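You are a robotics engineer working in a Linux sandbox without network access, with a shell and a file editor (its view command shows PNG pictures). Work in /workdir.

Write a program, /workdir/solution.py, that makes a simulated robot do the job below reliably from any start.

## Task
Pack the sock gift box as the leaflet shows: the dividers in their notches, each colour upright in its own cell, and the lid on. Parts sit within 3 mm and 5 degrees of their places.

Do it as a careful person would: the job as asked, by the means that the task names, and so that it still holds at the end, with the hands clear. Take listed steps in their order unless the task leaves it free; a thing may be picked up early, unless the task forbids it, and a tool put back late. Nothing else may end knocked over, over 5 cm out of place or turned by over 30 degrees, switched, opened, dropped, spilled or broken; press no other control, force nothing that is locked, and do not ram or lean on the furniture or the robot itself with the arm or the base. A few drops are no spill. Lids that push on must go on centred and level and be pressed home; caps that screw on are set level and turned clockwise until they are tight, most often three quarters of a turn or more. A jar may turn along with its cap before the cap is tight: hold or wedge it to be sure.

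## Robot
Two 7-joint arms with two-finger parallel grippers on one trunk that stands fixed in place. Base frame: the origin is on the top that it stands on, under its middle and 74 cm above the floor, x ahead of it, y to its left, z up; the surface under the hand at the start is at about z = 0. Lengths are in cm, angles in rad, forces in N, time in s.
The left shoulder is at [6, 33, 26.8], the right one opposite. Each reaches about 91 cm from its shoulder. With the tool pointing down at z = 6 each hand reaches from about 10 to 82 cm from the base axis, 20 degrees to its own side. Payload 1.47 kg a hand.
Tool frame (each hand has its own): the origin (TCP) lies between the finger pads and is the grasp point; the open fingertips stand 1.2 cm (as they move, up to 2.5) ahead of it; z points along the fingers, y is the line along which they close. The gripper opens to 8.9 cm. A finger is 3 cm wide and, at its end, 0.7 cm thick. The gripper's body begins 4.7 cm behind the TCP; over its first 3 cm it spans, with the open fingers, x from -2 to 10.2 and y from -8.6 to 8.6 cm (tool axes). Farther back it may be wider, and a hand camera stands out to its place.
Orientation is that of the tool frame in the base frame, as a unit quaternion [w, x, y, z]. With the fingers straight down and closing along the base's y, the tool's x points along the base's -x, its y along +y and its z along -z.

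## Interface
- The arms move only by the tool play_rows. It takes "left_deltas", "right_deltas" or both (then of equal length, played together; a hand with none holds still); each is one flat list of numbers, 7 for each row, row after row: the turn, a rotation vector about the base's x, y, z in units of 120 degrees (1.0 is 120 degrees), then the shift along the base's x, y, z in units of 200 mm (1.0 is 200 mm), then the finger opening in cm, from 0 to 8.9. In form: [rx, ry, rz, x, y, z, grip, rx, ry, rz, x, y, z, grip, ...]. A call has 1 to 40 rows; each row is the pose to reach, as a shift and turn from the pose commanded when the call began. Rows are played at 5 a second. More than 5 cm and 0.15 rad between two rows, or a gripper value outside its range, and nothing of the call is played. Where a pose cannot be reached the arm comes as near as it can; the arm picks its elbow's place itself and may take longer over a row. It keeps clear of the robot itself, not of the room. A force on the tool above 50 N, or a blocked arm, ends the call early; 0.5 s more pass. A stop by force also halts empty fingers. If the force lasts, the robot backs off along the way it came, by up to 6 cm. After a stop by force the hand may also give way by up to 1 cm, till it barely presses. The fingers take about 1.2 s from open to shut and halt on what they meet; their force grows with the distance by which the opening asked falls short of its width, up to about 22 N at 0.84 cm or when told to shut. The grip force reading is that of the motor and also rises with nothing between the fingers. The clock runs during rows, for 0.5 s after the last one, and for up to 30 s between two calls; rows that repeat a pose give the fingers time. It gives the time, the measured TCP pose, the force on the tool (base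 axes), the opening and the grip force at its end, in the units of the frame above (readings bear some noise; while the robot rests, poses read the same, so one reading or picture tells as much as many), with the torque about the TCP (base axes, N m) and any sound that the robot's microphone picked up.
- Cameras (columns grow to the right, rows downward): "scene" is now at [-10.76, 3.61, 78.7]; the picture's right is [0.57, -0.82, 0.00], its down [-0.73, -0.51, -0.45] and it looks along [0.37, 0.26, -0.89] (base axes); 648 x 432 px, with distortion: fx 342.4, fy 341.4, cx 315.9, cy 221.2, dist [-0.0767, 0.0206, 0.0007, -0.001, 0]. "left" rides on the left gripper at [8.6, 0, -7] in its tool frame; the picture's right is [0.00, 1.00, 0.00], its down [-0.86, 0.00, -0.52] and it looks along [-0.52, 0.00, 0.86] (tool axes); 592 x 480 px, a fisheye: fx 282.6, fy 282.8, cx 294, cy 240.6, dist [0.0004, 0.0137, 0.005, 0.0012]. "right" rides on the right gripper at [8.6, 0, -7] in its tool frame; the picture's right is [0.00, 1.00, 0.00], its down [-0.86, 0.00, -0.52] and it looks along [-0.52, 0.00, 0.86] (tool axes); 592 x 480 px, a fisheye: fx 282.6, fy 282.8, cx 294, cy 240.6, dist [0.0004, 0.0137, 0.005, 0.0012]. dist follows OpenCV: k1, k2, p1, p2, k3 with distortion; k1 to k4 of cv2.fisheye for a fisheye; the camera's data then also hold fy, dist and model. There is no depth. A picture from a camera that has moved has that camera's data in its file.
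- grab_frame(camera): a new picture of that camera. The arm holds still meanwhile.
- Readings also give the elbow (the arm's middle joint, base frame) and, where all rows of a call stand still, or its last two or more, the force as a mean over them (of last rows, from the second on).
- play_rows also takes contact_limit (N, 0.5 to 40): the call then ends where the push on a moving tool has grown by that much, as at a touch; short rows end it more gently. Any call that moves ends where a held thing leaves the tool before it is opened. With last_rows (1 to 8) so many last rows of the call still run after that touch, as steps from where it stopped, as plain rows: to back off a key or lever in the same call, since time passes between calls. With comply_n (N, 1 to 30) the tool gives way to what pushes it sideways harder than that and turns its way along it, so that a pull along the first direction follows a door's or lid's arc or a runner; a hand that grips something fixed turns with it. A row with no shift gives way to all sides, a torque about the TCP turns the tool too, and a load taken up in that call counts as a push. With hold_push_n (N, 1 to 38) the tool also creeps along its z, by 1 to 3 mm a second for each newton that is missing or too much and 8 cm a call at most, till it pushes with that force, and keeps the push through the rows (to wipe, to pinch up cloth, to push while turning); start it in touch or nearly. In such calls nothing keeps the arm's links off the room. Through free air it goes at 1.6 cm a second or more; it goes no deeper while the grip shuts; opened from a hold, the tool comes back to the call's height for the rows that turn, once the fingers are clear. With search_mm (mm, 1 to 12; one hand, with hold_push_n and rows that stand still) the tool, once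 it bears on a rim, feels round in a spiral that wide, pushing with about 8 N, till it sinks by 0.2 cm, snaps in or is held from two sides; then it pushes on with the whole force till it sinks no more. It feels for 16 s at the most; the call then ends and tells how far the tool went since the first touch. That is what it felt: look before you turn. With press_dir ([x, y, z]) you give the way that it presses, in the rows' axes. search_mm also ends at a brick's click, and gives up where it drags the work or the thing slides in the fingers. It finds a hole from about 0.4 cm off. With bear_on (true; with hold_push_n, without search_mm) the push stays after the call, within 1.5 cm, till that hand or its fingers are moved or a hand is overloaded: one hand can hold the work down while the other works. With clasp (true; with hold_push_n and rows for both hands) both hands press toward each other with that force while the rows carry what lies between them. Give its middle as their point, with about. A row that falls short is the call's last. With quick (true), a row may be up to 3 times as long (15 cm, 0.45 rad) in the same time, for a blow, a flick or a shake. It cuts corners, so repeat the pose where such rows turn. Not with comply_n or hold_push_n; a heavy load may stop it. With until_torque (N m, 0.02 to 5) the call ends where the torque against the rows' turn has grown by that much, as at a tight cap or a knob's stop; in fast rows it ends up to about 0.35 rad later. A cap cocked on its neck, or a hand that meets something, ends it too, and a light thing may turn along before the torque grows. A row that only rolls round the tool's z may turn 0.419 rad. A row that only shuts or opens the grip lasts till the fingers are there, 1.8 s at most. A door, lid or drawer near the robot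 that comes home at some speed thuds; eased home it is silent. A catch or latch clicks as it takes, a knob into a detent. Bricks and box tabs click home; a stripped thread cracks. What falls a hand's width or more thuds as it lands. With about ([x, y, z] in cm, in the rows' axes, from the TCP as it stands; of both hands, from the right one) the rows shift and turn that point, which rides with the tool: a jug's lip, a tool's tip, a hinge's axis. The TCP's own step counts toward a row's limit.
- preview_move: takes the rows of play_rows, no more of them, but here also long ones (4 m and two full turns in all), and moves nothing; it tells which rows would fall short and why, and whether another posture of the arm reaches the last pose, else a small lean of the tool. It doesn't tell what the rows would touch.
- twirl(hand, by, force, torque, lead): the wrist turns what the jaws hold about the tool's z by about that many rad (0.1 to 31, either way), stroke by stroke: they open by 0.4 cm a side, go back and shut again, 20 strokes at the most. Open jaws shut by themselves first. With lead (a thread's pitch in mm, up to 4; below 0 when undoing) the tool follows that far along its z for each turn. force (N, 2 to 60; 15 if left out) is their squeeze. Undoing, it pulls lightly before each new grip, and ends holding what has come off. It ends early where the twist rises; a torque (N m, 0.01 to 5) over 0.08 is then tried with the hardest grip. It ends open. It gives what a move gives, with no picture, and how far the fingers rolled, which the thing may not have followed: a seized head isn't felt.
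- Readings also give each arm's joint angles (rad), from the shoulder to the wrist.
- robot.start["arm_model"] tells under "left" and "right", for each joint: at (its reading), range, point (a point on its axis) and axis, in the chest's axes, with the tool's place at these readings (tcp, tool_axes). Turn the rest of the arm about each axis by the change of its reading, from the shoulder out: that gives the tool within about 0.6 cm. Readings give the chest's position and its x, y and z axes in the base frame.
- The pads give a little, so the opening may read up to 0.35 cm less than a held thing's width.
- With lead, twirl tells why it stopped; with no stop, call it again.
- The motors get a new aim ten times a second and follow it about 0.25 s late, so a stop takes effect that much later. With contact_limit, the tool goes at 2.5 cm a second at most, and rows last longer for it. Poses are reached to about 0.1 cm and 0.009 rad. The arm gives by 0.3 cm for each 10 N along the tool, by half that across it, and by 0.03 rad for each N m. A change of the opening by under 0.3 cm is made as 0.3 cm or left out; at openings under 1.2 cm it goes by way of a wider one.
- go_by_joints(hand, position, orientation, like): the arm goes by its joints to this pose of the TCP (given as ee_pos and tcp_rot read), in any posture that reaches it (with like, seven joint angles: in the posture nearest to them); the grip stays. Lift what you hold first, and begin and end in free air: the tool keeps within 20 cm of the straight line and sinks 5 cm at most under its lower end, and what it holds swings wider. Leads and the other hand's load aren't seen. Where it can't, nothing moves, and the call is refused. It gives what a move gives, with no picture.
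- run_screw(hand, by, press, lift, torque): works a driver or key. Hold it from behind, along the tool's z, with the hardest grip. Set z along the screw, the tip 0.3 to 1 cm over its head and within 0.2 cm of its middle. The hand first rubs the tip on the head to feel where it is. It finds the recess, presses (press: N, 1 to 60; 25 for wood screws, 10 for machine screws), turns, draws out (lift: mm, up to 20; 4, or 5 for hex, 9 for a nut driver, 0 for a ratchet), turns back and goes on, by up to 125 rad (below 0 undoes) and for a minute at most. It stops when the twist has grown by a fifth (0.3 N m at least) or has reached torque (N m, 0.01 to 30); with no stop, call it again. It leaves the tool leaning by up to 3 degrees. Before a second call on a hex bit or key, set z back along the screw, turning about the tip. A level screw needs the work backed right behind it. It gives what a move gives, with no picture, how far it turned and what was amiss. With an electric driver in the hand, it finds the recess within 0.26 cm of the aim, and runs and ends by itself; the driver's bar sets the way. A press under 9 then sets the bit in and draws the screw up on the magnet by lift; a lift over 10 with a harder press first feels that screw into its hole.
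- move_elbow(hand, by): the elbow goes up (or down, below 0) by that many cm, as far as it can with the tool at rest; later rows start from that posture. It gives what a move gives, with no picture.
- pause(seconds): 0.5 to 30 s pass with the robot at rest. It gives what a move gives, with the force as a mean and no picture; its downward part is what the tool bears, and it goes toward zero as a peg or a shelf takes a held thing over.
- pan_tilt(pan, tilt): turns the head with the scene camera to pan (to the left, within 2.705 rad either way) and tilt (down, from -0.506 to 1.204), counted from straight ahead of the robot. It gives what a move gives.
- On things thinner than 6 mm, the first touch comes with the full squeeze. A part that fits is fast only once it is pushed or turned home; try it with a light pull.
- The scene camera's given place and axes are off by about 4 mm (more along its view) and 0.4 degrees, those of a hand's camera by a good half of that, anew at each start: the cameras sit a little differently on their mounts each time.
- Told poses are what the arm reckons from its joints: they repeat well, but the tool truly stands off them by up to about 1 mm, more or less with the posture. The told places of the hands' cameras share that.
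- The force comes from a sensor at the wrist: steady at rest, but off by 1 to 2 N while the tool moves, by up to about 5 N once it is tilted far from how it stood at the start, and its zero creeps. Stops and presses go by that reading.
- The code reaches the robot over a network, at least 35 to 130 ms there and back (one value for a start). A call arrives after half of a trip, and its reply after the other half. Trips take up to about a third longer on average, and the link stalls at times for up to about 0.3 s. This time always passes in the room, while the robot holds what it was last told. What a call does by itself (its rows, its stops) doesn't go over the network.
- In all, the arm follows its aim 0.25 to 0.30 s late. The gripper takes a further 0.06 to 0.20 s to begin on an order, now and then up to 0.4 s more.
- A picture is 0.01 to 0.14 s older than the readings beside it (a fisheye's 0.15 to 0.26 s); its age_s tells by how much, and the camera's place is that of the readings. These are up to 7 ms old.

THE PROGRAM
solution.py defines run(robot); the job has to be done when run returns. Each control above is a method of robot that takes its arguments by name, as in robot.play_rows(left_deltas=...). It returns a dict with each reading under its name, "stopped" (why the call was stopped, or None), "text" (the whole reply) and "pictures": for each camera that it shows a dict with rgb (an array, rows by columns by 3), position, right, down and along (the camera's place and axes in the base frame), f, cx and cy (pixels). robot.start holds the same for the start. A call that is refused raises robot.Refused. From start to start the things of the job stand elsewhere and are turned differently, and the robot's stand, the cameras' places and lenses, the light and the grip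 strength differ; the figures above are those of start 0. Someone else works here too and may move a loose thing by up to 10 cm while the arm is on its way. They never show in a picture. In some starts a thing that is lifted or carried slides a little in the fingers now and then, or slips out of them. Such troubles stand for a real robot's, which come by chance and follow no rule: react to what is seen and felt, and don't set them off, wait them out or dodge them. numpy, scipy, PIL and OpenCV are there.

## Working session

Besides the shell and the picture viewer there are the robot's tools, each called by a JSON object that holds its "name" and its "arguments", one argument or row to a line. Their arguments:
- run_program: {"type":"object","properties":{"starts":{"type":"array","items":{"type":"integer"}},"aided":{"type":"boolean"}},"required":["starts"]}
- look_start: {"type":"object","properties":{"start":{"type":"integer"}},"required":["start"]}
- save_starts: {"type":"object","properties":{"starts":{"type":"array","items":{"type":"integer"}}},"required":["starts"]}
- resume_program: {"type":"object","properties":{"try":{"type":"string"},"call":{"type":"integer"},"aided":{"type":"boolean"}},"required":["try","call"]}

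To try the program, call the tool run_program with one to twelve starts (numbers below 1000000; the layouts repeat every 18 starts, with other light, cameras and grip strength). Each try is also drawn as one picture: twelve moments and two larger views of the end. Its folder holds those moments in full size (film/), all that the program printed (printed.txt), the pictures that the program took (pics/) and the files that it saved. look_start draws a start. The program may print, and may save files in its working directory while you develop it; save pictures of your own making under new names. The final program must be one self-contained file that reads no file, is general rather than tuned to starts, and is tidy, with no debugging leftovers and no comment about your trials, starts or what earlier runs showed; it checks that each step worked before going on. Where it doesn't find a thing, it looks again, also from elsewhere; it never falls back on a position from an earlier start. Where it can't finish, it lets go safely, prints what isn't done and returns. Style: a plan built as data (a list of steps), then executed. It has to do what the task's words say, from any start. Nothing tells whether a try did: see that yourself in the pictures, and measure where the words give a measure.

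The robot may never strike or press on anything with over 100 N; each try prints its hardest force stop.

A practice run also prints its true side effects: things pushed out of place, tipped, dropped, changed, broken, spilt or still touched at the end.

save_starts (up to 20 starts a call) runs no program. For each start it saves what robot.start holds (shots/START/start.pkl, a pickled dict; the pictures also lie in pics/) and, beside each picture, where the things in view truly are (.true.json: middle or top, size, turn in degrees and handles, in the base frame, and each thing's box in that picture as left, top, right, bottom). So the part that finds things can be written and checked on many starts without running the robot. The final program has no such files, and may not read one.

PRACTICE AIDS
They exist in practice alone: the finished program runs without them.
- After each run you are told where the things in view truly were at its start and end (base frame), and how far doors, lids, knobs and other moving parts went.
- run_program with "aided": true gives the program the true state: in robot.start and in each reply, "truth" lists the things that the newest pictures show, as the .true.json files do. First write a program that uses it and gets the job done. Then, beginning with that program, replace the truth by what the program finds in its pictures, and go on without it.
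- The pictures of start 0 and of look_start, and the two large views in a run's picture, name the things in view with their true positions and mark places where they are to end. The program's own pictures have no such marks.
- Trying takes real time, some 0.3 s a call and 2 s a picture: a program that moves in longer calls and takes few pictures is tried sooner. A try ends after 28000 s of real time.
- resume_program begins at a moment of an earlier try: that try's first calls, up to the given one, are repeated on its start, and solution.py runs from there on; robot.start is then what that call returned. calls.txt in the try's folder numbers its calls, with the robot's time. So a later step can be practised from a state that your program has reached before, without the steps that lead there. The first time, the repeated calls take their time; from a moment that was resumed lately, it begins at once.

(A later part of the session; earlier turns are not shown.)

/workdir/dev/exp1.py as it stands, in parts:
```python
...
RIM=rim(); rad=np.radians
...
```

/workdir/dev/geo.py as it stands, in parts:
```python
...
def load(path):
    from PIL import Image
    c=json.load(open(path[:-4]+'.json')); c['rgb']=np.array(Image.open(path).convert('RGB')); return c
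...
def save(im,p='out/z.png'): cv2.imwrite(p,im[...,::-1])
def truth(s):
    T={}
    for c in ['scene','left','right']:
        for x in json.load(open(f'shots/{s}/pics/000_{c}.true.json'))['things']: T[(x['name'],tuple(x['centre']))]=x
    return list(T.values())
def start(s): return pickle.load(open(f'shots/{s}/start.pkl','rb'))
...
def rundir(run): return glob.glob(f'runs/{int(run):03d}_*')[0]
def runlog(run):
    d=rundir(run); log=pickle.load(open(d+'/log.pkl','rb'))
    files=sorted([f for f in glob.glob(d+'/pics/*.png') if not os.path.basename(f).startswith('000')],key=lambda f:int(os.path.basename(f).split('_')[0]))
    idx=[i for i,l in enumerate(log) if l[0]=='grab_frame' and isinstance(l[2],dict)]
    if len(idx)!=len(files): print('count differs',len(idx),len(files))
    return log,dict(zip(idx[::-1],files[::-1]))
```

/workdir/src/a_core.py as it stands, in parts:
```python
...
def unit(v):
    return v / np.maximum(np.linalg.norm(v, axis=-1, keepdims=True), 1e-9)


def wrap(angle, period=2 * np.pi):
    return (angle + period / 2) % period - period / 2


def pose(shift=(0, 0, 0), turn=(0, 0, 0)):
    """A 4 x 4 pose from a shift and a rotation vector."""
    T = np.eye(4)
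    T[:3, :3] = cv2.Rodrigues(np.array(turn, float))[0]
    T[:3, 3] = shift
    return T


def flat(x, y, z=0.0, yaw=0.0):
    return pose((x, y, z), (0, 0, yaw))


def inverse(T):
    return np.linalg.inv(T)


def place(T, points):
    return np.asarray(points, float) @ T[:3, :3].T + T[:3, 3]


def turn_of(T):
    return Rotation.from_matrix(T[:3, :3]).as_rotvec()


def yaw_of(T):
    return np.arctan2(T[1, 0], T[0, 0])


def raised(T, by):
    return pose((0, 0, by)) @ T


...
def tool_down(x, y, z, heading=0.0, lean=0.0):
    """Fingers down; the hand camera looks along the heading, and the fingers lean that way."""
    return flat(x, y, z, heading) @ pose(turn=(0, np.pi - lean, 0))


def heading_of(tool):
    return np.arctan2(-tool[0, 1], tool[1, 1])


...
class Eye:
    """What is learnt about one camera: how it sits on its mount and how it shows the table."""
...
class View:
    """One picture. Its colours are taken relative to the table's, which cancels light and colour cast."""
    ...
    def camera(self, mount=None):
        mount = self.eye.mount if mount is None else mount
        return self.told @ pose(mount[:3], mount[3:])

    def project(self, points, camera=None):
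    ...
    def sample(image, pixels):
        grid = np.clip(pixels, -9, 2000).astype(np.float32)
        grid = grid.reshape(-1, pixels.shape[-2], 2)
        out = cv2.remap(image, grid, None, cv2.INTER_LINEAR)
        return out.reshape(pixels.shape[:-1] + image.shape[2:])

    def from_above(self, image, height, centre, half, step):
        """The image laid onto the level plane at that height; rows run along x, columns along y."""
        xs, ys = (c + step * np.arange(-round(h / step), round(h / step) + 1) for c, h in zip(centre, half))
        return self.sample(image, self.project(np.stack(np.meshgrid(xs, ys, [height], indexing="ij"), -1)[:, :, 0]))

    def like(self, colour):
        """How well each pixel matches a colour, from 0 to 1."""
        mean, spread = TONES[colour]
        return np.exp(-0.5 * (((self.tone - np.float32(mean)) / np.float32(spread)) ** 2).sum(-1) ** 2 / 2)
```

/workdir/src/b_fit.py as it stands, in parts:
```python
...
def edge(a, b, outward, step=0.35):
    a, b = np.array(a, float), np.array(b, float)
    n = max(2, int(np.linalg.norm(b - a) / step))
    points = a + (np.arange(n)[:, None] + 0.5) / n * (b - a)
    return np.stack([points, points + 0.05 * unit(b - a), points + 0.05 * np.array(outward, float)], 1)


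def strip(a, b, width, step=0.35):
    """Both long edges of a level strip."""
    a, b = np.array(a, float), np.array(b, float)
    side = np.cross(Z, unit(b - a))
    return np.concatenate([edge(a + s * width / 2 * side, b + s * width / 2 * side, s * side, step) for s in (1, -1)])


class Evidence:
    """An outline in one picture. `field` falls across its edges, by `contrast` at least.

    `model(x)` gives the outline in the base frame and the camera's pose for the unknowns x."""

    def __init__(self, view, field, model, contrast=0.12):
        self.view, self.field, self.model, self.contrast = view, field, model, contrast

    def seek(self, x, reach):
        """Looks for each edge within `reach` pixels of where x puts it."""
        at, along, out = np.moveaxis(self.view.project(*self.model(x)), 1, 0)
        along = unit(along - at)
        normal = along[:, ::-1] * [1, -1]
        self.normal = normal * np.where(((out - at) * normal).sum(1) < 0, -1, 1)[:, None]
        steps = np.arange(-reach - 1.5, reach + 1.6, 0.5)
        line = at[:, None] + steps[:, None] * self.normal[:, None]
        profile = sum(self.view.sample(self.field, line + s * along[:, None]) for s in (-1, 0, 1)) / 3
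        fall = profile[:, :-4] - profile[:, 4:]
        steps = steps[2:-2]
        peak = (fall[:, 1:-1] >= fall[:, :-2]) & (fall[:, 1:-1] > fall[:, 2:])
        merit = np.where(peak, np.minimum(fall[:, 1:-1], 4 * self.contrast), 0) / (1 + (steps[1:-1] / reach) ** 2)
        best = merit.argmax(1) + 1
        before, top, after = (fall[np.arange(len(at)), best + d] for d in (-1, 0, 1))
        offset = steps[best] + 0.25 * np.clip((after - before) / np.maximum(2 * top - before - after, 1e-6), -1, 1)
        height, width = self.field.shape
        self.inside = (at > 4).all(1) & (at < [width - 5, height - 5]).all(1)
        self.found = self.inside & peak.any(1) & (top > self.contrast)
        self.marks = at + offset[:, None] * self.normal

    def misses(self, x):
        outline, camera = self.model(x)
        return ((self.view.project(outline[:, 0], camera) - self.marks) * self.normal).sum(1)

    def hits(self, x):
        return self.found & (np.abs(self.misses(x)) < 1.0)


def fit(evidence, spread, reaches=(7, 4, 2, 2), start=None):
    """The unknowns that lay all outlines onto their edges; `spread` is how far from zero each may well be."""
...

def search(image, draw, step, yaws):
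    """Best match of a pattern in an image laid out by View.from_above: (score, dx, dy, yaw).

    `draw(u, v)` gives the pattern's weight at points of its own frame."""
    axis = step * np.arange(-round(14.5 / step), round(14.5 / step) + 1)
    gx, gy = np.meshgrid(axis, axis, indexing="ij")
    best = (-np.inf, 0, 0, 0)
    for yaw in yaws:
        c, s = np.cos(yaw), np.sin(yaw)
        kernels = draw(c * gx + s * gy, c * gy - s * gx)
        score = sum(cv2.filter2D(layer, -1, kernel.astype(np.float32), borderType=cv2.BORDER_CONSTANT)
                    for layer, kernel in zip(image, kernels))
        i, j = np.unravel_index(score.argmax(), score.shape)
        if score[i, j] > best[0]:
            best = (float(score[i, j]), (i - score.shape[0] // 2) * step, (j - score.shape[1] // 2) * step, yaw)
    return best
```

View /workdir/out/z1.png

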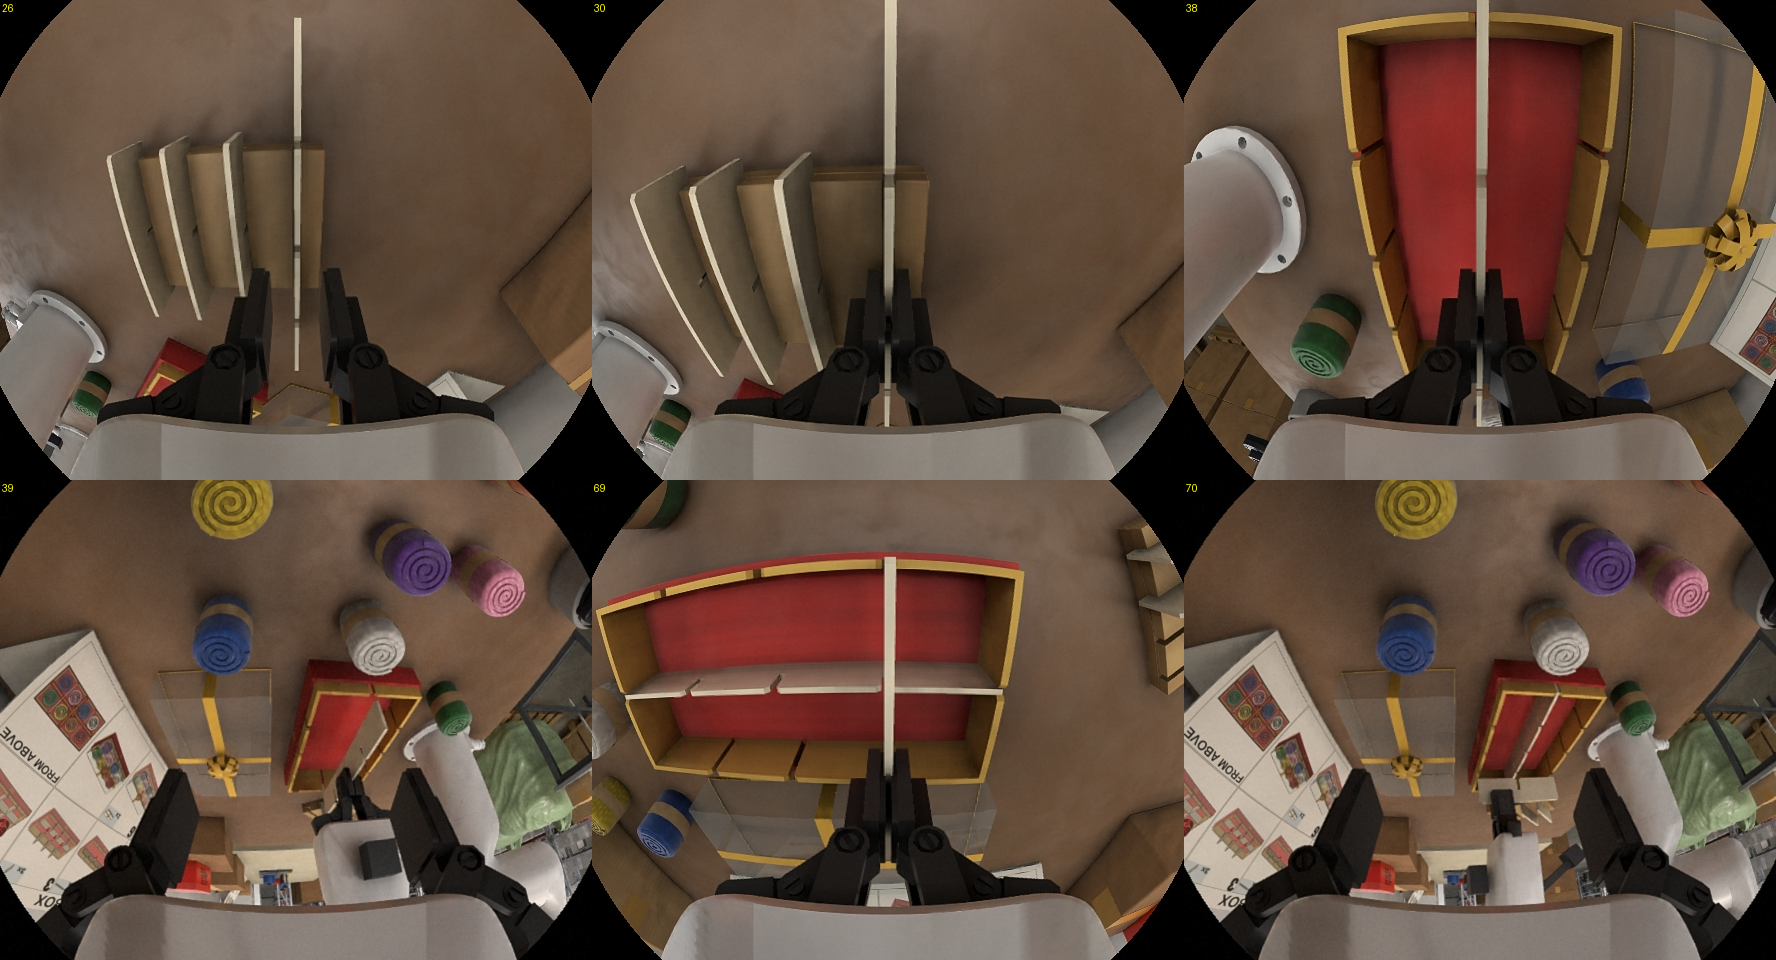

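View /workdir/out/z.png

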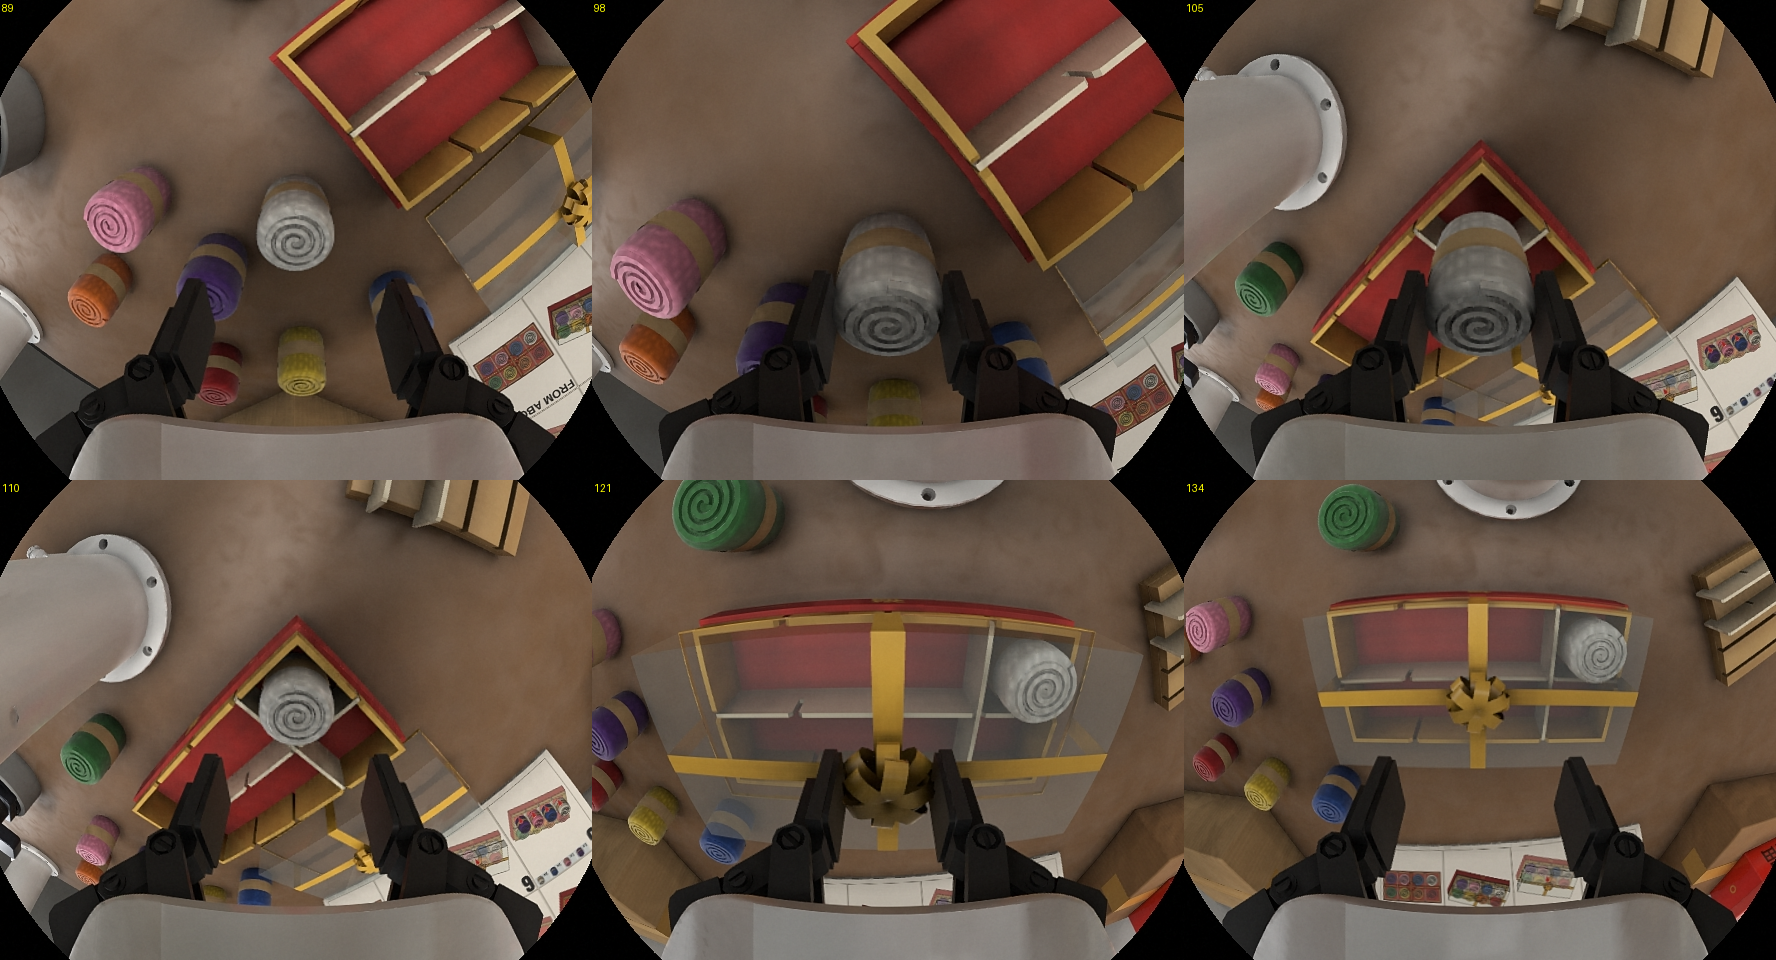

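```bash
cd /workdir; cat > dev/m.py <<'E'
exec(open('src/a_core.py').read()+open('src/b_fit.py').read()+open('dev/exp1.py').read())
import geo
np.set_printoptions(precision=3,suppress=True,linewidth=200)
log,F=geo.runlog(5); e=Eye(); View(geo.load(geo.rundir(5)+'/pics/000_left.png'),e)
def tool(rep,h='left'):
    T=np.eye(4); T[:3,:3]=Rotation.from_quat(rep[h+'_tcp_rot'],scalar_first=True).as_matrix(); T[:3,3]=rep[h+'_ee_pos']; return T
ids=[4,6,8,10,12,14]; V=[View(geo.load(F[i]),e) for i in ids]
cmd=[tool_down(26.7,30,z,rad(hd)) for z,hd in [(14,0),(14,90),(14,0),(14,-90),(22,-90),(10,-90)]]
B=flat(24.7,30,0,rad(-92))
for i,v,c in zip(ids,V,cmd):
    a=inverse(tool(log[i-1][2]))@v.told; b=inverse(c)@v.told
    print('cam in read tool',a[:3,3],np.degrees(turn_of(a)),' in cmd tool',b[:3,3],np.degrees(turn_of(b)))
M=inverse(cmd[0])@V[0].told
told=[v.told for v in V]
for mode in('told','cmd','read'):
    for v,c,t,i in zip(V,cmd,told,ids): v.told=t if mode=='told' else c@M if mode=='cmd' else tool(log[i-1][2])@M
    ev=[Evidence(v,v.rgb[...,1],lambda x,v=v:(place(B@flat(x[0],x[1],0,x[2]),RIM),v.camera(x[3:9]))) for v in V]
    x=fit(ev,[1,1,.1,.3,.3,.3,.005,.005,.005]); print(mode,x,np.array([k.misses(x)[k.hits(x)].std() for k in ev]))
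    for v in V:
        k=Evidence(v,v.rgb[...,1],lambda y:(place(B@flat(y[0],y[1],y[3],y[2]),RIM),v.camera(x[3:9]))); y=fit([k],[1,1,.1,.3]); print('   ',y*[10,10,57.3,10],k.misses(y)[k.hits(y)].std())
print([log[i][2]['pictures']['left']['age_s'] for i in ids])
print(log[23][2]['text'][-600:]); print({k:v for k,v in log[23][2].items() if 'reach' in k})
E
python3 dev/m.py
```

```text
cam in read tool [ 8.636 -0.013 -7.137] [-24.42  -24.375  87.536]  in cmd tool [ 8.67 -0.03 -7.08] [-24.528 -24.434  87.408]
cam in read tool [ 8.56   0.06  -7.126] [-24.527 -24.494  87.538]  in cmd tool [ 8.52  0.03 -7.15] [-24.401 -24.368  87.563]
cam in read tool [ 8.64   0.033 -7.15 ] [-24.522 -24.376  87.595]  in cmd tool [ 8.63  0.03 -7.19] [-24.451 -24.431  87.454]
cam in read tool [ 8.57  -0.066 -7.134] [-24.368 -24.271  87.56 ]  in cmd tool [ 8.6  -0.03 -7.12] [-24.519 -24.354  87.378]
cam in read tool [ 8.59  -0.066 -7.124] [-24.398 -24.274  87.523]  in cmd tool [ 8.59 -0.15 -7.13] [-24.549 -24.356  87.34 ]
cam in read tool [ 8.58  -0.076 -7.124] [-24.364 -24.273  87.551]  in cmd tool [ 8.62 -0.13 -7.14] [-24.516 -24.356  87.368]
told [ 0.011  0.018 -0.006 -0.071 -0.009  0.073  0.     0.001  0.   ] [0.238 0.18  0.367 0.199 0.219 0.174]
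    [ 0.268  0.174 -0.325  0.233] 0.1700381522212575
    [ 0.07   0.238 -0.405  0.239] 0.11473540774402342
    [-0.192 -0.061 -0.304  0.315] 0.1473472378718758
    [ 0.146  0.285 -0.353 -0.147] 0.11821027834695255
    [-0.002  0.018 -0.38  -0.329] 0.1317694787731955
    [ 0.144  0.167 -0.381 -0.129] 0.13948861050837633
cmd [ 0.04   0.072 -0.006 -0.07   0.005  0.087 -0.003 -0.     0.   ] [0.41  0.292 0.604 0.603 0.26  0.304]
    [ 0.385  0.856 -0.32   0.447] 0.19130558897898475
    [ 0.359  0.747 -0.258  0.107] 0.2406686683255408
    [ 0.327  0.402 -0.257 -0.485] 0.179379337880147
    [ 0.392  0.007 -0.397 -0.104] 0.19447726462690637
    [ 0.266  0.767 -0.47  -0.41 ] 0.1539567084639803
    [ 0.404  0.932 -0.379 -0.352] 0.3122073118197044
read [ 0.055  0.077 -0.005 -0.084  0.122  0.087  0.003  0.001  0.002] [0.383 0.193 0.348 0.145 0.252 0.193]
    [ 0.096  0.907 -0.26   0.171] 0.17139014402208624
    [ 0.641  0.853 -0.309  0.031] 0.15630625852584262
    [ 0.387  0.545 -0.17   0.031] 0.15076600608196902
    [ 0.565  0.815 -0.272 -0.028] 0.13428933097235013
    [ 0.573  0.52  -0.334 -0.142] 0.13377432608956624
    [ 0.616  0.779 -0.296  0.065] 0.177318790046069
[0.186, 0.209, 0.201, 0.214, 0.201, 0.188]
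-0.093, 0.724, -0.664, -0.161]
right_contact_force: [-0.1, -0.3, 0.2]
right_moment: [0.02, -0.01, 0.0]
right_grip_width: 8.89
right_finger_force: 0.0
right_joint angles: [2.847, -1.775, -1.108, 2.053, -1.485, 1.702, -3.063]
right_elbow: [35.31, -36.98, 23.2]
right hand out of reach, approached as far as the arm can: row 15 (row 15: joint 7 at its end (1 is at the shoulder); short by 0.8 cm and 0.087 rad)
right joints allow a turn about the tool's z of: [6.109, 0.0]
chest position: [-0.0, -0.01, 26.8]
chest axes: [[1.0, 0.0, 0.0], [0.0, 1.0, 0.0], [0.0, 0.0, 1.0]]
head pan, tilt: [0.602, 1.101]
{'right hand out of reach, approached as far as the arm can': 'row 15 (row 15: joint 7 at its end (1 is at the shoulder); short by 0.8 cm and 0.087 rad)'}
```

```bash
cd /workdir; cat > dev/m.py <<'E'
exec(open('src/a_core.py').read()+open('src/b_fit.py').read()+open('dev/exp1.py').read())
import geo
np.set_printoptions(precision=3,suppress=True,linewidth=200)
log,F=geo.runlog(5); e=Eye(); View(geo.load(geo.rundir(5)+'/pics/000_left.png'),e); e.mount=np.array([-0.071,-0.009,0.073,0,.001,0])
TONES={'blue':((-.52,-.74,-.2),(.3,.35,1.2)),'pink':((.24,-.41,.2),(.2,.18,1)),'purple':((.12,-.86,-.3),(.3,.35,1.2)),'white':((-.2,-.18,.5),(.11,.11,.8)),'yellow':((-.06,.8,0),(.15,.32,1))}
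def outline(T,eye,R,rho,H):
    c=place(inverse(T),eye); phi=np.linspace(0,2*np.pi,60,endpoint=False); rad_=np.c_[np.cos(phi),np.sin(phi),0*phi]
    ring=(R-rho)*rad_+[0,0,H-rho]; v=c-ring; a=(v*rad_).sum(1); b=v[:,2]
    n=unit(rad_*np.abs(b)[:,None]-Z*(a*np.sign(b))[:,None]); P=ring+rho*n
    return place(T,np.stack([P,P+.05*np.cross(Z,rad_),P+.05*n],1)),n[:,2]
P={'white':(26.2,11.9),'pink':(16.8,4.1),'purple':(25.2,3.9),'blue':(39,12.3),'yellow':(38,1.1)}
for col,p in P.items():
    ev=[]
    for i in [4,8,10,12,14,89,91,112]:
        v=View(geo.load(F[i]),e); keep=outline(flat(*p),v.camera()[:3,3],2.4,.4,6.2)[1]>-.05
        ev.append(Evidence(v,v.like(col),lambda x,v=v,keep=keep:(outline(flat(p[0]+x[0],p[1]+x[1]),v.camera()[:3,3],2.4+x[2],.4+x[3],6.2+x[4])[0][keep],v.camera()),.2))
    x=fit(ev,[.3,.3,.3,.3,.02]); print(col,x,[(int(k.hits(x).sum()),len(k.found)) for k in ev])
# lid ribbon
L=flat(40.7,31.1,0,rad(-89)); ev=[]
def rib(x):
    h=4.2+x[3]; w=1.2+x[4]; o=[]
    for s in(1,-1):
        o+=[strip([s*3.5,0,h],[s*11.8,0,h],w),strip([0,s*3.3,h],[0,s*6.1,h],w),edge([s*(12.2+x[5]),-.5,h],[s*(12.2+x[5]),.5,h],s*X,.1)]
    return np.concatenate(o)
for i in [4,8,10,12,14,112,114]:
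    v=View(geo.load(F[i]),e); ev.append(Evidence(v,v.rgb[...,1]-v.rgb[...,2],lambda x,v=v:(place(L@flat(x[0],x[1],0,x[2]),rib(x)),v.camera())))
x=fit(ev,[.3,.3,.05,.3,.3,.3]); print('lid',x,[(int(k.hits(x).sum()),len(k.found),round(k.misses(x)[k.hits(x)].std(),2)) for k in ev])
im=np.hstack([cv2.resize(geo.load(F[i])['rgb'][y:y+200,x:x+200],None,fx=3,fy=3,interpolation=cv2.INTER_CUBIC) for i,x,y in[(98,195,190),(39,270,170),(70,230,200)]]); geo.save(im)
E
python3 dev/m.py
```

```text
white [-0.067  0.014 -0.057  0.32  -0.004] [(33, 33), (33, 33), (31, 32), (30, 33), (22, 32), (36, 36), (33, 36), (0, 33)]
pink [-0.025  0.195 -0.121  0.242 -0.004] [(0, 32), (0, 32), (27, 32), (32, 32), (0, 32), (29, 34), (13, 33), (0, 31)]
purple [-0.094  0.119 -0.246  0.15   0.002] [(6, 32), (4, 32), (22, 32), (28, 32), (0, 32), (14, 34), (8, 33), (0, 32)]
blue [-0.104  0.04  -0.143  0.407 -0.004] [(27, 32), (27, 32), (15, 32), (16, 32), (22, 32), (5, 33), (3, 32), (32, 32)]
yellow [ 0.006  0.086 -0.454  0.103 -0.   ] [(25, 31), (28, 31), (1, 31), (29, 31), (0, 31), (28, 32), (0, 32), (0, 32)]
lid [-0.038 -0.065  0.004  0.207  0.015 -0.085] [(100, 144, np.float64(0.39)), (101, 144, np.float64(0.24)), (129, 144, np.float64(0.24)), (143, 144, np.float64(0.19)), (124, 144, np.float64(0.18)), (144, 144, np.float64(0.21)), (127, 144, np.float64(0.47))]
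```

View /workdir/out/z.png

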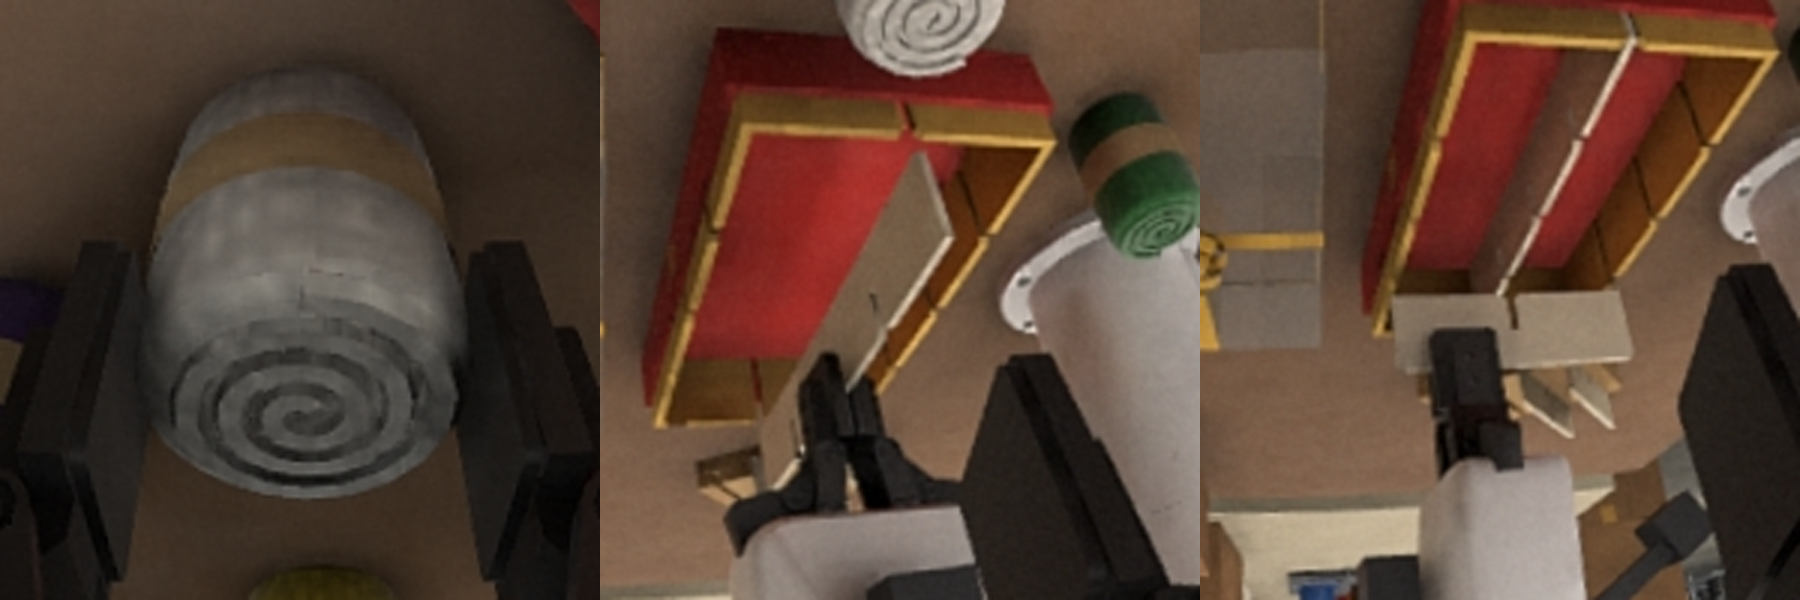

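```bash
cd /workdir; python3 - <<'E'
s=open('src/b_fit.py').read()
a=s.index('class Evidence'); b=s.index('        peak = (fall')
s=s[:a]+'''class Evidence:
    """An outline in one picture. `model(x)` gives the outline in the base frame and the camera's pose
    for the unknowns x. A grey `field` falls across the edges, by `contrast` at least; with `colour`, the
    field tells where the thing's colour is, and any change of colour on its border counts."""

    def __init__(self, view, field, model, contrast=0.12, colour=False):
        self.view, self.field, self.model, self.contrast, self.colour = view, field, model, contrast, colour

    def seek(self, x, reach):
        """Looks for each edge within `reach` pixels of where x puts it."""
        at, along, out = np.moveaxis(self.view.project(*self.model(x)), 1, 0)
        along = unit(along - at)
        normal = along[:, ::-1] * [1, -1]
        self.normal = normal * np.where(((out - at) * normal).sum(1) < 0, -1, 1)[:, None]
        steps = np.arange(-reach - 1.5, reach + 1.6, 0.5)

        def profile(image, shift=0.0):
            line = at[:, None] + (steps[:, None] + shift) * self.normal[:, None]
            return sum(self.view.sample(image, line + s * along[:, None]) for s in (-1, 0, 1)) / 3

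        values = profile(self.view.rgb if self.colour else self.field)
        fall = values[:, :-4] - values[:, 4:]
        weight = 1.0
        if self.colour:
            fall = np.linalg.norm(fall, axis=-1)
            inner = np.maximum(profile(self.field, -2), profile(self.field, -3.5))
            weight = (inner * (1 - 0.8 * profile(self.field, 2.5)))[:, 3:-3]
        steps = steps[2:-2]
'''+s[b:]
s=s.replace('''        merit = np.where(peak, np.minimum(fall[:, 1:-1], 4 * self.contrast), 0) / (1 + (steps[1:-1] / reach) ** 2)
        best = merit.argmax(1) + 1
''','''        strength = peak * weight * np.minimum(fall[:, 1:-1], 4 * self.contrast)
        best = (strength / (1 + (steps[1:-1] / reach) ** 2)).argmax(1) + 1
''').replace('''self.inside & peak.any(1) & (top > self.contrast)''','''self.inside & (strength[np.arange(len(at)), best - 1] > self.contrast * (0.5 if self.colour else 1))''')
s=s[:s.index('def search')]+'''def search(layers, pattern, size, step, yaws):
    """Best match of a pattern in images laid out by View.from_above: (score, dx, dy, yaw).

    `pattern(u, v)` gives, for each image, its weights at points of its own frame within `size` of its middle."""
    axis = step * np.arange(-round(size / step), round(size / step) + 1)
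    gx, gy = np.meshgrid(axis, axis, indexing="ij")
    best = (-np.inf, 0, 0, 0)
    for yaw in yaws:
        c, s = np.cos(yaw), np.sin(yaw)
        score = sum(cv2.filter2D(np.float32(layer), -1, np.float32(kernel), borderType=cv2.BORDER_CONSTANT)
                    for layer, kernel in zip(layers, pattern(c * gx + s * gy, c * gy - s * gx)))
        i, j = np.unravel_index(score.argmax(), score.shape)
        if score[i, j] > best[0]:
            best = (float(score[i, j]), (i - score.shape[0] // 2) * step, (j - score.shape[1] // 2) * step, yaw)
    return best


def share(mask):
    """Weights that take the mean over a mask."""
    return mask / max(mask.sum(), 1e-6)


def off_rectangle(u, v, half_u, half_v):
    """Distance outside a rectangle, negative inside."""
    du, dv = np.abs(u) - half_u, np.abs(v) - half_v
    return np.hypot(np.maximum(du, 0), np.maximum(dv, 0)) + np.minimum(np.maximum(du, dv), 0)
'''
open('src/b_fit.py','w').write(s)
s=open('src/a_core.py').read()
s=s.replace('''        xs, ys = (c + step * np.arange(-round(h / step), round(h / step) + 1) for c, h in zip(centre, half))
        return self.sample(image, self.project(np.stack(np.meshgrid(xs, ys, [height], indexing="ij"), -1)[:, :, 0]))
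''','''        return self.sample(image, self.project(level_grid(height, centre, half, step)))
''').replace('''def heading_of''','''def level_grid(height, centre, half, step):
    """Points of a level plane; rows run along x, columns along y."""
    xs, ys = (c + step * np.arange(-round(h / step), round(h / step) + 1) for c, h in zip(centre, half))
    return np.stack(np.meshgrid(xs, ys, [height], indexing="ij"), -1)[:, :, 0]


def heading_of''').replace('''"""The image laid onto the level plane at that height; rows run along x, columns along y."""''','''"""The image laid onto the level plane at that height."""''')
open('src/a_core.py','w').write(s)
E
cat > src/c_parts.py <<'E'


# --------------------------------------------------------------- the parts (cm)
# Each part's frame lies in the middle of its underside, x along its length. The box's y points away from the robot.

PITCH, FLOOR, SHOULDER, RIM = 5.8, 0.4, 3.0, 4.4    # cell spacing; heights of the floor, the red wall and the liner
BOX_HALF = (12.25, 6.45)
DIVIDER_HEIGHT, RACK_FLOOR = 3.8, 1.2
ROLL_RADIUS, ROLL_HEIGHT = 2.4, 6.2
LID_TOP, BOW_WIDTH = 4.4, 4.0
WORK_AREA = ((28, 20), (26, 56))                    # middle and half size of the table in front of the robot

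# Colours relative to the table: middle and spread of View.tone.
TONES = {
    "red": ((0.85, -0.23, -0.45), (0.28, 0.16, 0.9)),
    "orange": ((0.43, 0.5, -0.1), (0.16, 0.22, 0.8)),
    "yellow": ((-0.06, 0.8, 0.0), (0.11, 0.3, 0.8)),
    "green": ((-0.72, 0.22, -0.3), (0.3, 0.25, 1.0)),
    "white": ((-0.21, -0.18, 0.5), (0.1, 0.11, 0.7)),
    "blue": ((-0.52, -0.72, -0.3), (0.25, 0.3, 1.0)),
    "pink": ((0.24, -0.39, 0.25), (0.18, 0.16, 0.8)),
    "purple": ((0.12, -0.84, -0.35), (0.22, 0.28, 1.0)),
    "liner": ((0.03, 0.4, 0.45), (0.14, 0.2, 0.45)),
    "floor": ((0.92, -0.13, -0.15), (0.25, 0.18, 0.8)),
    "ribbon": ((0.02, 0.6, 0.4), (0.11, 0.24, 0.5)),
    "card": ((-0.16, -0.1, 0.6), (0.1, 0.13, 0.6)),
}

RIM_LINES = [([c - 2.3, s * 5.85, RIM], [c + 2.3, s * 5.85, RIM]) for s in (1, -1) for c in (-8.7, -2.9, 2.9, 8.7)] + \
            [([s * 11.65, c - 2.3, RIM], [s * 11.65, c + 2.3, RIM]) for s in (1, -1) for c in (-2.9, 2.9)]
RIM_OUTLINE = np.concatenate([strip(a, b, 0.4) for a, b in RIM_LINES])
RIBBON_OUTLINE = np.concatenate([part for s in (1, -1) for part in (
    strip([s * 3.2, 0, LID_TOP], [s * 11.8, 0, LID_TOP], 1.2), strip([0, s * 2.8, LID_TOP], [0, s * 6.1, LID_TOP], 1.2, 0.2))])


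def level_change(T, x):
    return T @ flat(x[0], x[1], 0, x[2])


def nearest_turn(T, yaw):
    """T, or T turned half round: whichever is nearer to that yaw."""
    return T if abs(wrap(yaw_of(T) - yaw)) < np.pi / 2 else T @ flat(0, 0, 0, np.pi)


def outside(points, shapes):
    """Distance of points from the nearest of some (pose, half length, half width, rounding) footprints."""
    distance = np.full(points.shape[:-1], np.inf)
    for T, half_u, half_v, rounding in shapes:
        local = place(inverse(T), points)
        distance = np.minimum(distance, off_rectangle(local[..., 0], local[..., 1], half_u, half_v) - rounding)
    return distance


def thin_lines(view, field, height, area, step):
    """Where the field stands out in lines up to about 6 mm wide, seen from above."""
    fine = view.from_above(field, height, *area, step / 3)
    lines = cv2.morphologyEx(fine, cv2.MORPH_TOPHAT, cv2.getStructuringElement(cv2.MORPH_ELLIPSE, (9, 9)))
    lines = cv2.dilate(np.clip(lines / 0.45, 0, 1), np.ones((3, 3)))
    shape = level_grid(height, *area, step).shape
    return cv2.resize(lines, (shape[1], shape[0]), interpolation=cv2.INTER_AREA)


def rim_evidence(view, model):
    return Evidence(view, view.rgb[..., 1], model)


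def fit_box(view, guess):
    """The box's pose from its liner's rim, or None."""
    rim = rim_evidence(view, lambda x: (place(level_change(raised(guess, x[3]), x), RIM_OUTLINE), view.camera()))
    x = fit([rim], [1, 1, 0.1, 0.03])
    hits = rim.hits(x)
    ends = np.abs(RIM_OUTLINE[:, 0, 0]) > 11.2
    if hits.sum() < max(50, 0.35 * rim.inside.sum()) or min(hits[ends].sum(), hits[~ends].sum()) < 10:
        return None
    return level_change(guess, x)


def find_box(view, area=WORK_AREA):
    def pattern(u, v):
        d = off_rectangle(u, v, 11.65, 5.85)
        return share(np.abs(d) < 0.4) - share(np.abs(d - 1.6) < 0.4), 0.3 * (share(d < -1) - share(np.abs(d - 2.5) < 0.5))

    gold = view.like("liner") * view.rgb[..., 1]
    layers = thin_lines(view, gold, RIM, area, 0.4), view.from_above(view.like("floor"), RIM, *area, 0.4)
    score, dx, dy, yaw = search(layers, pattern, 16.5, 0.4, np.radians(np.arange(-180, 0, 2.5)))
    return fit_box(view, flat(area[0][0] + dx, area[0][1] + dy, 0, yaw)) if score > 0.25 else None


def ribbon_evidence(view, model):
    return Evidence(view, view.rgb[..., 1] - view.rgb[..., 2], model, 0.1)


def fit_lid(view, guess):
    """The pose of the lid, lying level, from its ribbon, or None."""
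    ribbon = ribbon_evidence(view, lambda x: (place(level_change(raised(guess, x[3]), x), RIBBON_OUTLINE), view.camera()))
    x = fit([ribbon], [1, 1, 0.1, 0.03])
    hits = ribbon.hits(x)
    across = np.abs(RIBBON_OUTLINE[:, 0, 0]) < 1
    if hits.sum() < max(40, 0.5 * ribbon.inside.sum()) or min(hits[across].sum(), hits[~across].sum()) < 10:
        return None
    return level_change(guess, x)


def find_lid(view, area=WORK_AREA, height=0.0):
    def pattern(u, v):
        d = np.minimum(off_rectangle(u, v, 12, 0), off_rectangle(u, v, 0, 6.2))
        away = np.hypot(u, v) > 3.5
        return [0.8 * share(d < 0.55) + 0.2 * share(np.hypot(u, v) < 1.8) - share(away & (np.abs(d - 1.5) < 0.4))]

    gold = view.from_above(view.like("ribbon"), height + LID_TOP, *area, 0.4)
    score, dx, dy, yaw = search([gold], pattern, 14.5, 0.4, np.radians(np.arange(-180, 0, 3)))
    return fit_lid(view, flat(area[0][0] + dx, area[0][1] + dy, height, yaw)) if score > 0.3 else None


def top_edge_outline(length):
    """The top edge of a divider, without the long one's notches, and its two ends."""
    h, half = DIVIDER_HEIGHT, length / 2
    spans = [(c - 2.4, c + 2.4) for c in np.arange(-half + 3.0, half - 2, PITCH)]
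    return np.concatenate([strip([a, 0, h], [b, 0, h], 0.3, 0.25) for a, b in spans] +
                          [edge([s * half, -0.08, h], [s * half, 0.08, h], s * X, 0.019) for s in (1, -1)])


def fit_divider(view, guess, length):
    """The pose of a standing divider from its bright top edge, or None."""
    outline = top_edge_outline(length)
    top = Evidence(view, view.rgb[..., 1], lambda x: (place(level_change(guess, x), outline), view.camera()), 0.15)
    x = fit([top], [0.5, 0.5, 0.05])
    hits = top.hits(x)
    if hits[:-16].sum() < max(25, 0.55 * top.inside[:-16].sum()) or hits[-16:].sum() < 4:
        return None
    return level_change(guess, x)


def find_divider(view, length, taken, area=WORK_AREA):
    """A divider of that length that stands in the rack, clear of the footprints `taken`."""
    def pattern(u, v):
        on, beside = np.exp(-(v / 0.3) ** 2), np.abs(np.abs(v) - 1.2) < 0.25
        along, beyond = np.abs(u) < length / 2, np.abs(np.abs(u) - length / 2 - 1.7) < 1.3
        return [share(on * along) - 0.7 * share(beside & along) - 0.9 * share(on * beyond)]

    height = RACK_FLOOR + DIVIDER_HEIGHT
    lines = thin_lines(view, view.like("card") * view.rgb[..., 1], height, area, 0.33)
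    lines *= outside(level_grid(height, *area, 0.33), taken) > 0
    yaws = np.radians(np.arange(-180, 0, 50 / length))
    score, dx, dy, yaw = search([lines], pattern, length / 2 + 3.2, 0.33, yaws)
    guess = flat(area[0][0] + dx, area[0][1] + dy, RACK_FLOOR, yaw)
    return fit_divider(view, guess, length) if score > 0.35 else None


def roll_outline(T, eye, keep=None):
    """The silhouette of a roll seen from `eye`: both rounded ends, then the two sides. Also which points show."""
    radius, rounding = ROLL_RADIUS - 0.04, 0.7
    eye = place(inverse(T), eye)
    toward = np.arctan2(eye[1], eye[0])
    angles = toward + np.linspace(0, 2 * np.pi, 56, endpoint=False)
    radial = np.stack([np.cos(angles), np.sin(angles), 0 * angles], 1)
    pieces, shown = [], []
    for height, up in (ROLL_HEIGHT - rounding, 1), (rounding, -1):
        core = (radius - rounding) * radial + height * Z
        sight = eye - core
        normal = unit(radial * np.abs(sight[:, 2:]) - Z * ((sight * radial).sum(1) * np.sign(sight[:, 2]))[:, None])
        points = core + rounding * normal
        pieces.append(np.stack([points, points + 0.05 * np.cross(Z, radial), points + 0.05 * normal], 1))
        shown.append(up * normal[:, 2] > -0.03)
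    spread = np.arccos(min(1, radius / np.hypot(eye[0], eye[1])))
    for angle in toward + spread, toward - spread:
        out = np.array([np.cos(angle), np.sin(angle), 0])
        pieces.append(edge(radius * out + rounding * Z, radius * out + (ROLL_HEIGHT - rounding) * Z, out, 0.39))
        shown.append(np.full(len(pieces[-1]), spread > 0.4))
    outline, shown = np.concatenate(pieces), np.concatenate(shown)
    return (place(T, outline), shown) if keep is None else place(T, outline[keep])


def fit_roll(view, guess, colour, above=3.6):
    """The pose of an upright roll from the part of its silhouette over that height, or None."""
    eye = view.camera()[:3, 3]
    outline, shown = roll_outline(guess, eye)
    keep = shown & (outline[:, 0, 2] > above)
    moved = lambda x: pose((x[0], x[1], 0)) @ guess
    shape = Evidence(view, view.like(colour), lambda x: (roll_outline(moved(x), eye, keep), view.camera()), 0.15, True)
    pixel = np.linalg.norm(eye - place(guess, ROLL_HEIGHT * Z)) / view.lens["f"]
    x = fit([shape], [1, 1], (1.0 / pixel, 0.6 / pixel, max(2, 0.3 / pixel), max(2, 0.2 / pixel)))
    good = shape.found & (np.abs(shape.misses(x)) < max(1.0, 0.15 / pixel))
    top = view.sample(shape.field, view.project(level_grid(guess[2, 3] + ROLL_HEIGHT, moved(x)[:2, 3], (1.2, 1.2), 0.3)))
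    return moved(x) if good.mean() > 0.55 and top.mean() > 0.5 else None


def find_roll(view, colour, taken, area=WORK_AREA):
    """The roll of that colour, upright on the table and clear of the footprints `taken`."""
    def pattern(u, v):
        r = np.hypot(u, v)
        return [share(r < 2.1) - share(np.abs(r - 3.3) < 0.5)]

    grid = level_grid(ROLL_HEIGHT, *area, 0.25)
    seen = view.sample(view.like(colour), view.project(grid))
    free = outside(grid, taken) > 0
    for _ in range(3):
        score, dx, dy, _ = search([seen * free], pattern, 4, 0.25, [0])
        guess = flat(area[0][0] + dx, area[0][1] + dy)
        found = fit_roll(view, guess, colour) if score > 0.3 else None
        if found is not None or score <= 0.3:
            return found
        free &= outside(grid, [(guess, 0, 0, 3)]) > 0
    return None
E
cat > dev/t_find.py <<'E'
exec(''.join(open(f'src/{f}.py').read() for f in ['a_core','b_fit','c_parts']))
import geo,time,collections,sys
np.set_printoptions(precision=2,suppress=True,linewidth=200)
S=collections.defaultdict(list); TM=collections.Counter()
for s in range(38):
    st=geo.start(s); TT=geo.truth(s); T={x['name']:x for x in TT}
    fr=lambda x: flat(*x['centre'][:2],0,np.radians(x['yaw']))
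    taken=[(fr(T['sock box']),*BOX_HALF,1),(fr(T['sock box lid']),*BOX_HALF,0)]
    for c in ['scene','left','right']:
        v=View(st['pictures'][c],Eye())
        def test(name,f):
            t0=time.time(); r=f(); TM[name.split()[-1]]+=time.time()-t0
            cand=[x for x in TT if x['name']==name]
            uv=v.project(np.array([cand[0]['centre']]))[0]; vis=(30<uv[0]<560 and 20<uv[1]<(420 if c=='scene' else 280))
            k=(name if 'roll' not in name else 'roll',c)
            if r is None:
                if vis: S[k].append(None); 
                if vis and (c!='scene' or 'roll' in name): print('miss',s,c,name,uv.round())
                return
            d=min(np.linalg.norm(r[:2,3]-x['centre'][:2]) for x in cand)
            if d>1.8: print('FALSE',s,c,name,r[:2,3])
            else: S[k].append(d)
        test('sock box',lambda:find_box(v)); test('sock box lid',lambda:find_lid(v))
        if c=='left':
            test('long divider',lambda:find_divider(v,23.5,taken)); test('short divider',lambda:find_divider(v,11.9,taken))
        for col in list(TONES)[:8]: test(col+' sock roll',lambda:find_roll(v,col,taken))
for k,v in sorted(S.items()):
    d=[x for x in v if x is not None]; print(k,len(d),'of',len(v),np.percentile(d,[50,100]) if d else '')
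print(TM)
E
python3 dev/t_find.py
```

```text
miss 0 left yellow sock roll [ 51. 180.]
miss 0 left pink sock roll [37. 45.]
miss 1 left long divider [201. 274.]
FALSE 1 left yellow sock roll [36.07  2.89]
miss 1 right white sock roll [336.  24.]
FALSE 2 left short divider [37.07 62.08]
FALSE 3 left short divider [35.65 50.27]
miss 3 left green sock roll [36. 48.]
FALSE 4 left yellow sock roll [43.93 -0.02]
miss 5 left short divider [226. 270.]
FALSE 5 left yellow sock roll [44.15  8.65]
FALSE 5 left purple sock roll [34.96  8.6 ]
miss 6 left short divider [164. 189.]
FALSE 6 left yellow sock roll [45.41  2.05]
miss 7 left long divider [136. 255.]
FALSE 7 left blue sock roll [40.04  5.12]
FALSE 8 left yellow sock roll [41.61  2.12]
FALSE 8 left blue sock roll [42.28 15.1 ]
miss 9 left long divider [355. 128.]
miss 9 left short divider [396.  58.]
FALSE 9 left yellow sock roll [38.62 -5.  ]
FALSE 10 left white sock roll [51.79 30.42]
miss 10 right red sock roll [130.  66.]
miss 10 right purple sock roll [209.  21.]
FALSE 11 left white sock roll [47.28 28.79]
FALSE 11 left blue sock roll [43.61 15.39]
miss 12 left short divider [189. 274.]
FALSE 12 left yellow sock roll [43.83 14.34]
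miss 13 left green sock roll [44. 24.]
miss 14 left red sock roll [ 30. 181.]
miss 14 left pink sock roll [33. 38.]
miss 15 left long divider [144. 237.]
FALSE 16 left yellow sock roll [42.78 -1.82]
FALSE 16 left white sock roll [52.19 28.07]
miss 18 left long divider [217. 273.]
FALSE 18 left yellow sock roll [34.74  7.12]
FALSE 18 left blue sock roll [36.23 16.08]
FALSE 19 left short divider [29.74 62.48]
FALSE 19 left red sock roll [32.63 -6.35]
miss 19 left yellow sock roll [ 50. 196.]
miss 19 left pink sock roll [33. 47.]
FALSE 20 left yellow sock roll [39.92 -0.24]
miss 20 right white sock roll [339.  22.]
FALSE 21 left long divider [25.04 38.72]
FALSE 22 left yellow sock roll [43.63  0.61]
FALSE 22 left white sock roll [49.53 29.52]
miss 23 left red sock roll [ 36. 177.]
FALSE 24 left yellow sock roll [45.22  3.02]
FALSE 24 left blue sock roll [41.81 11.23]
miss 25 left long divider [137. 253.]
FALSE 25 left white sock roll [49.01  7.76]
FALSE 25 left blue sock roll [41.56  3.92]
miss 26 left long divider [392.  51.]
miss 27 left short divider [161. 277.]
FALSE 27 left white sock roll [49.28  7.16]
FALSE 28 left white sock roll [51.23 21.64]
FALSE 28 left blue sock roll [41.3   5.16]
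miss 29 left long divider [162. 272.]
miss 29 left short divider [163. 220.]
FALSE 29 left yellow sock roll [43.93  8.09]
FALSE 29 left blue sock roll [43.86 15.44]
miss 30 left pink sock roll [42. 46.]
FALSE 31 left yellow sock roll [38.67  1.6 ]
FALSE 31 left blue sock roll [37.86 12.83]
miss 32 left long divider [186. 279.]
miss 32 left short divider [211. 234.]
miss 32 right orange sock roll [180.  24.]
FALSE 33 left white sock roll [48.31  8.96]
miss 34 left short divider [112. 232.]
FALSE 34 left yellow sock roll [42.86 -2.13]
FALSE 34 left white sock roll [46.98 33.21]
FALSE 34 left blue sock roll [35.48  5.22]
miss 35 right purple sock roll [198.  21.]
FALSE 36 left yellow sock roll [36.22  4.12]
FALSE 36 left white sock roll [24.69 14.95]
miss 37 left long divider [374.  34.]
miss 37 left green sock roll [32. 23.]
('long divider', 'left') 23 of 33 [0.16 0.64]
('roll', 'left') 57 of 68 [0.41 1.57]
('roll', 'right') 144 of 150 [0.28 0.69]
('roll', 'scene') 304 of 304 [0.56 1.78]
('short divider', 'left') 25 of 33 [0.23 0.91]
('sock box', 'left') 38 of 38 [0.28 0.67]
('sock box', 'right') 28 of 28 [0.29 1.13]
('sock box', 'scene') 38 of 38 [0.53 1.26]
('sock box lid', 'left') 34 of 34 [0.35 1.38]
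('sock box lid', 'right') 36 of 36 [0.29 0.92]
('sock box lid', 'scene') 38 of 38 [0.58 1.44]
Counter({'box': 52.64805293083191, 'roll': 39.98725438117981, 'divider': 23.446856260299683, 'lid': 20.920807600021362})
```

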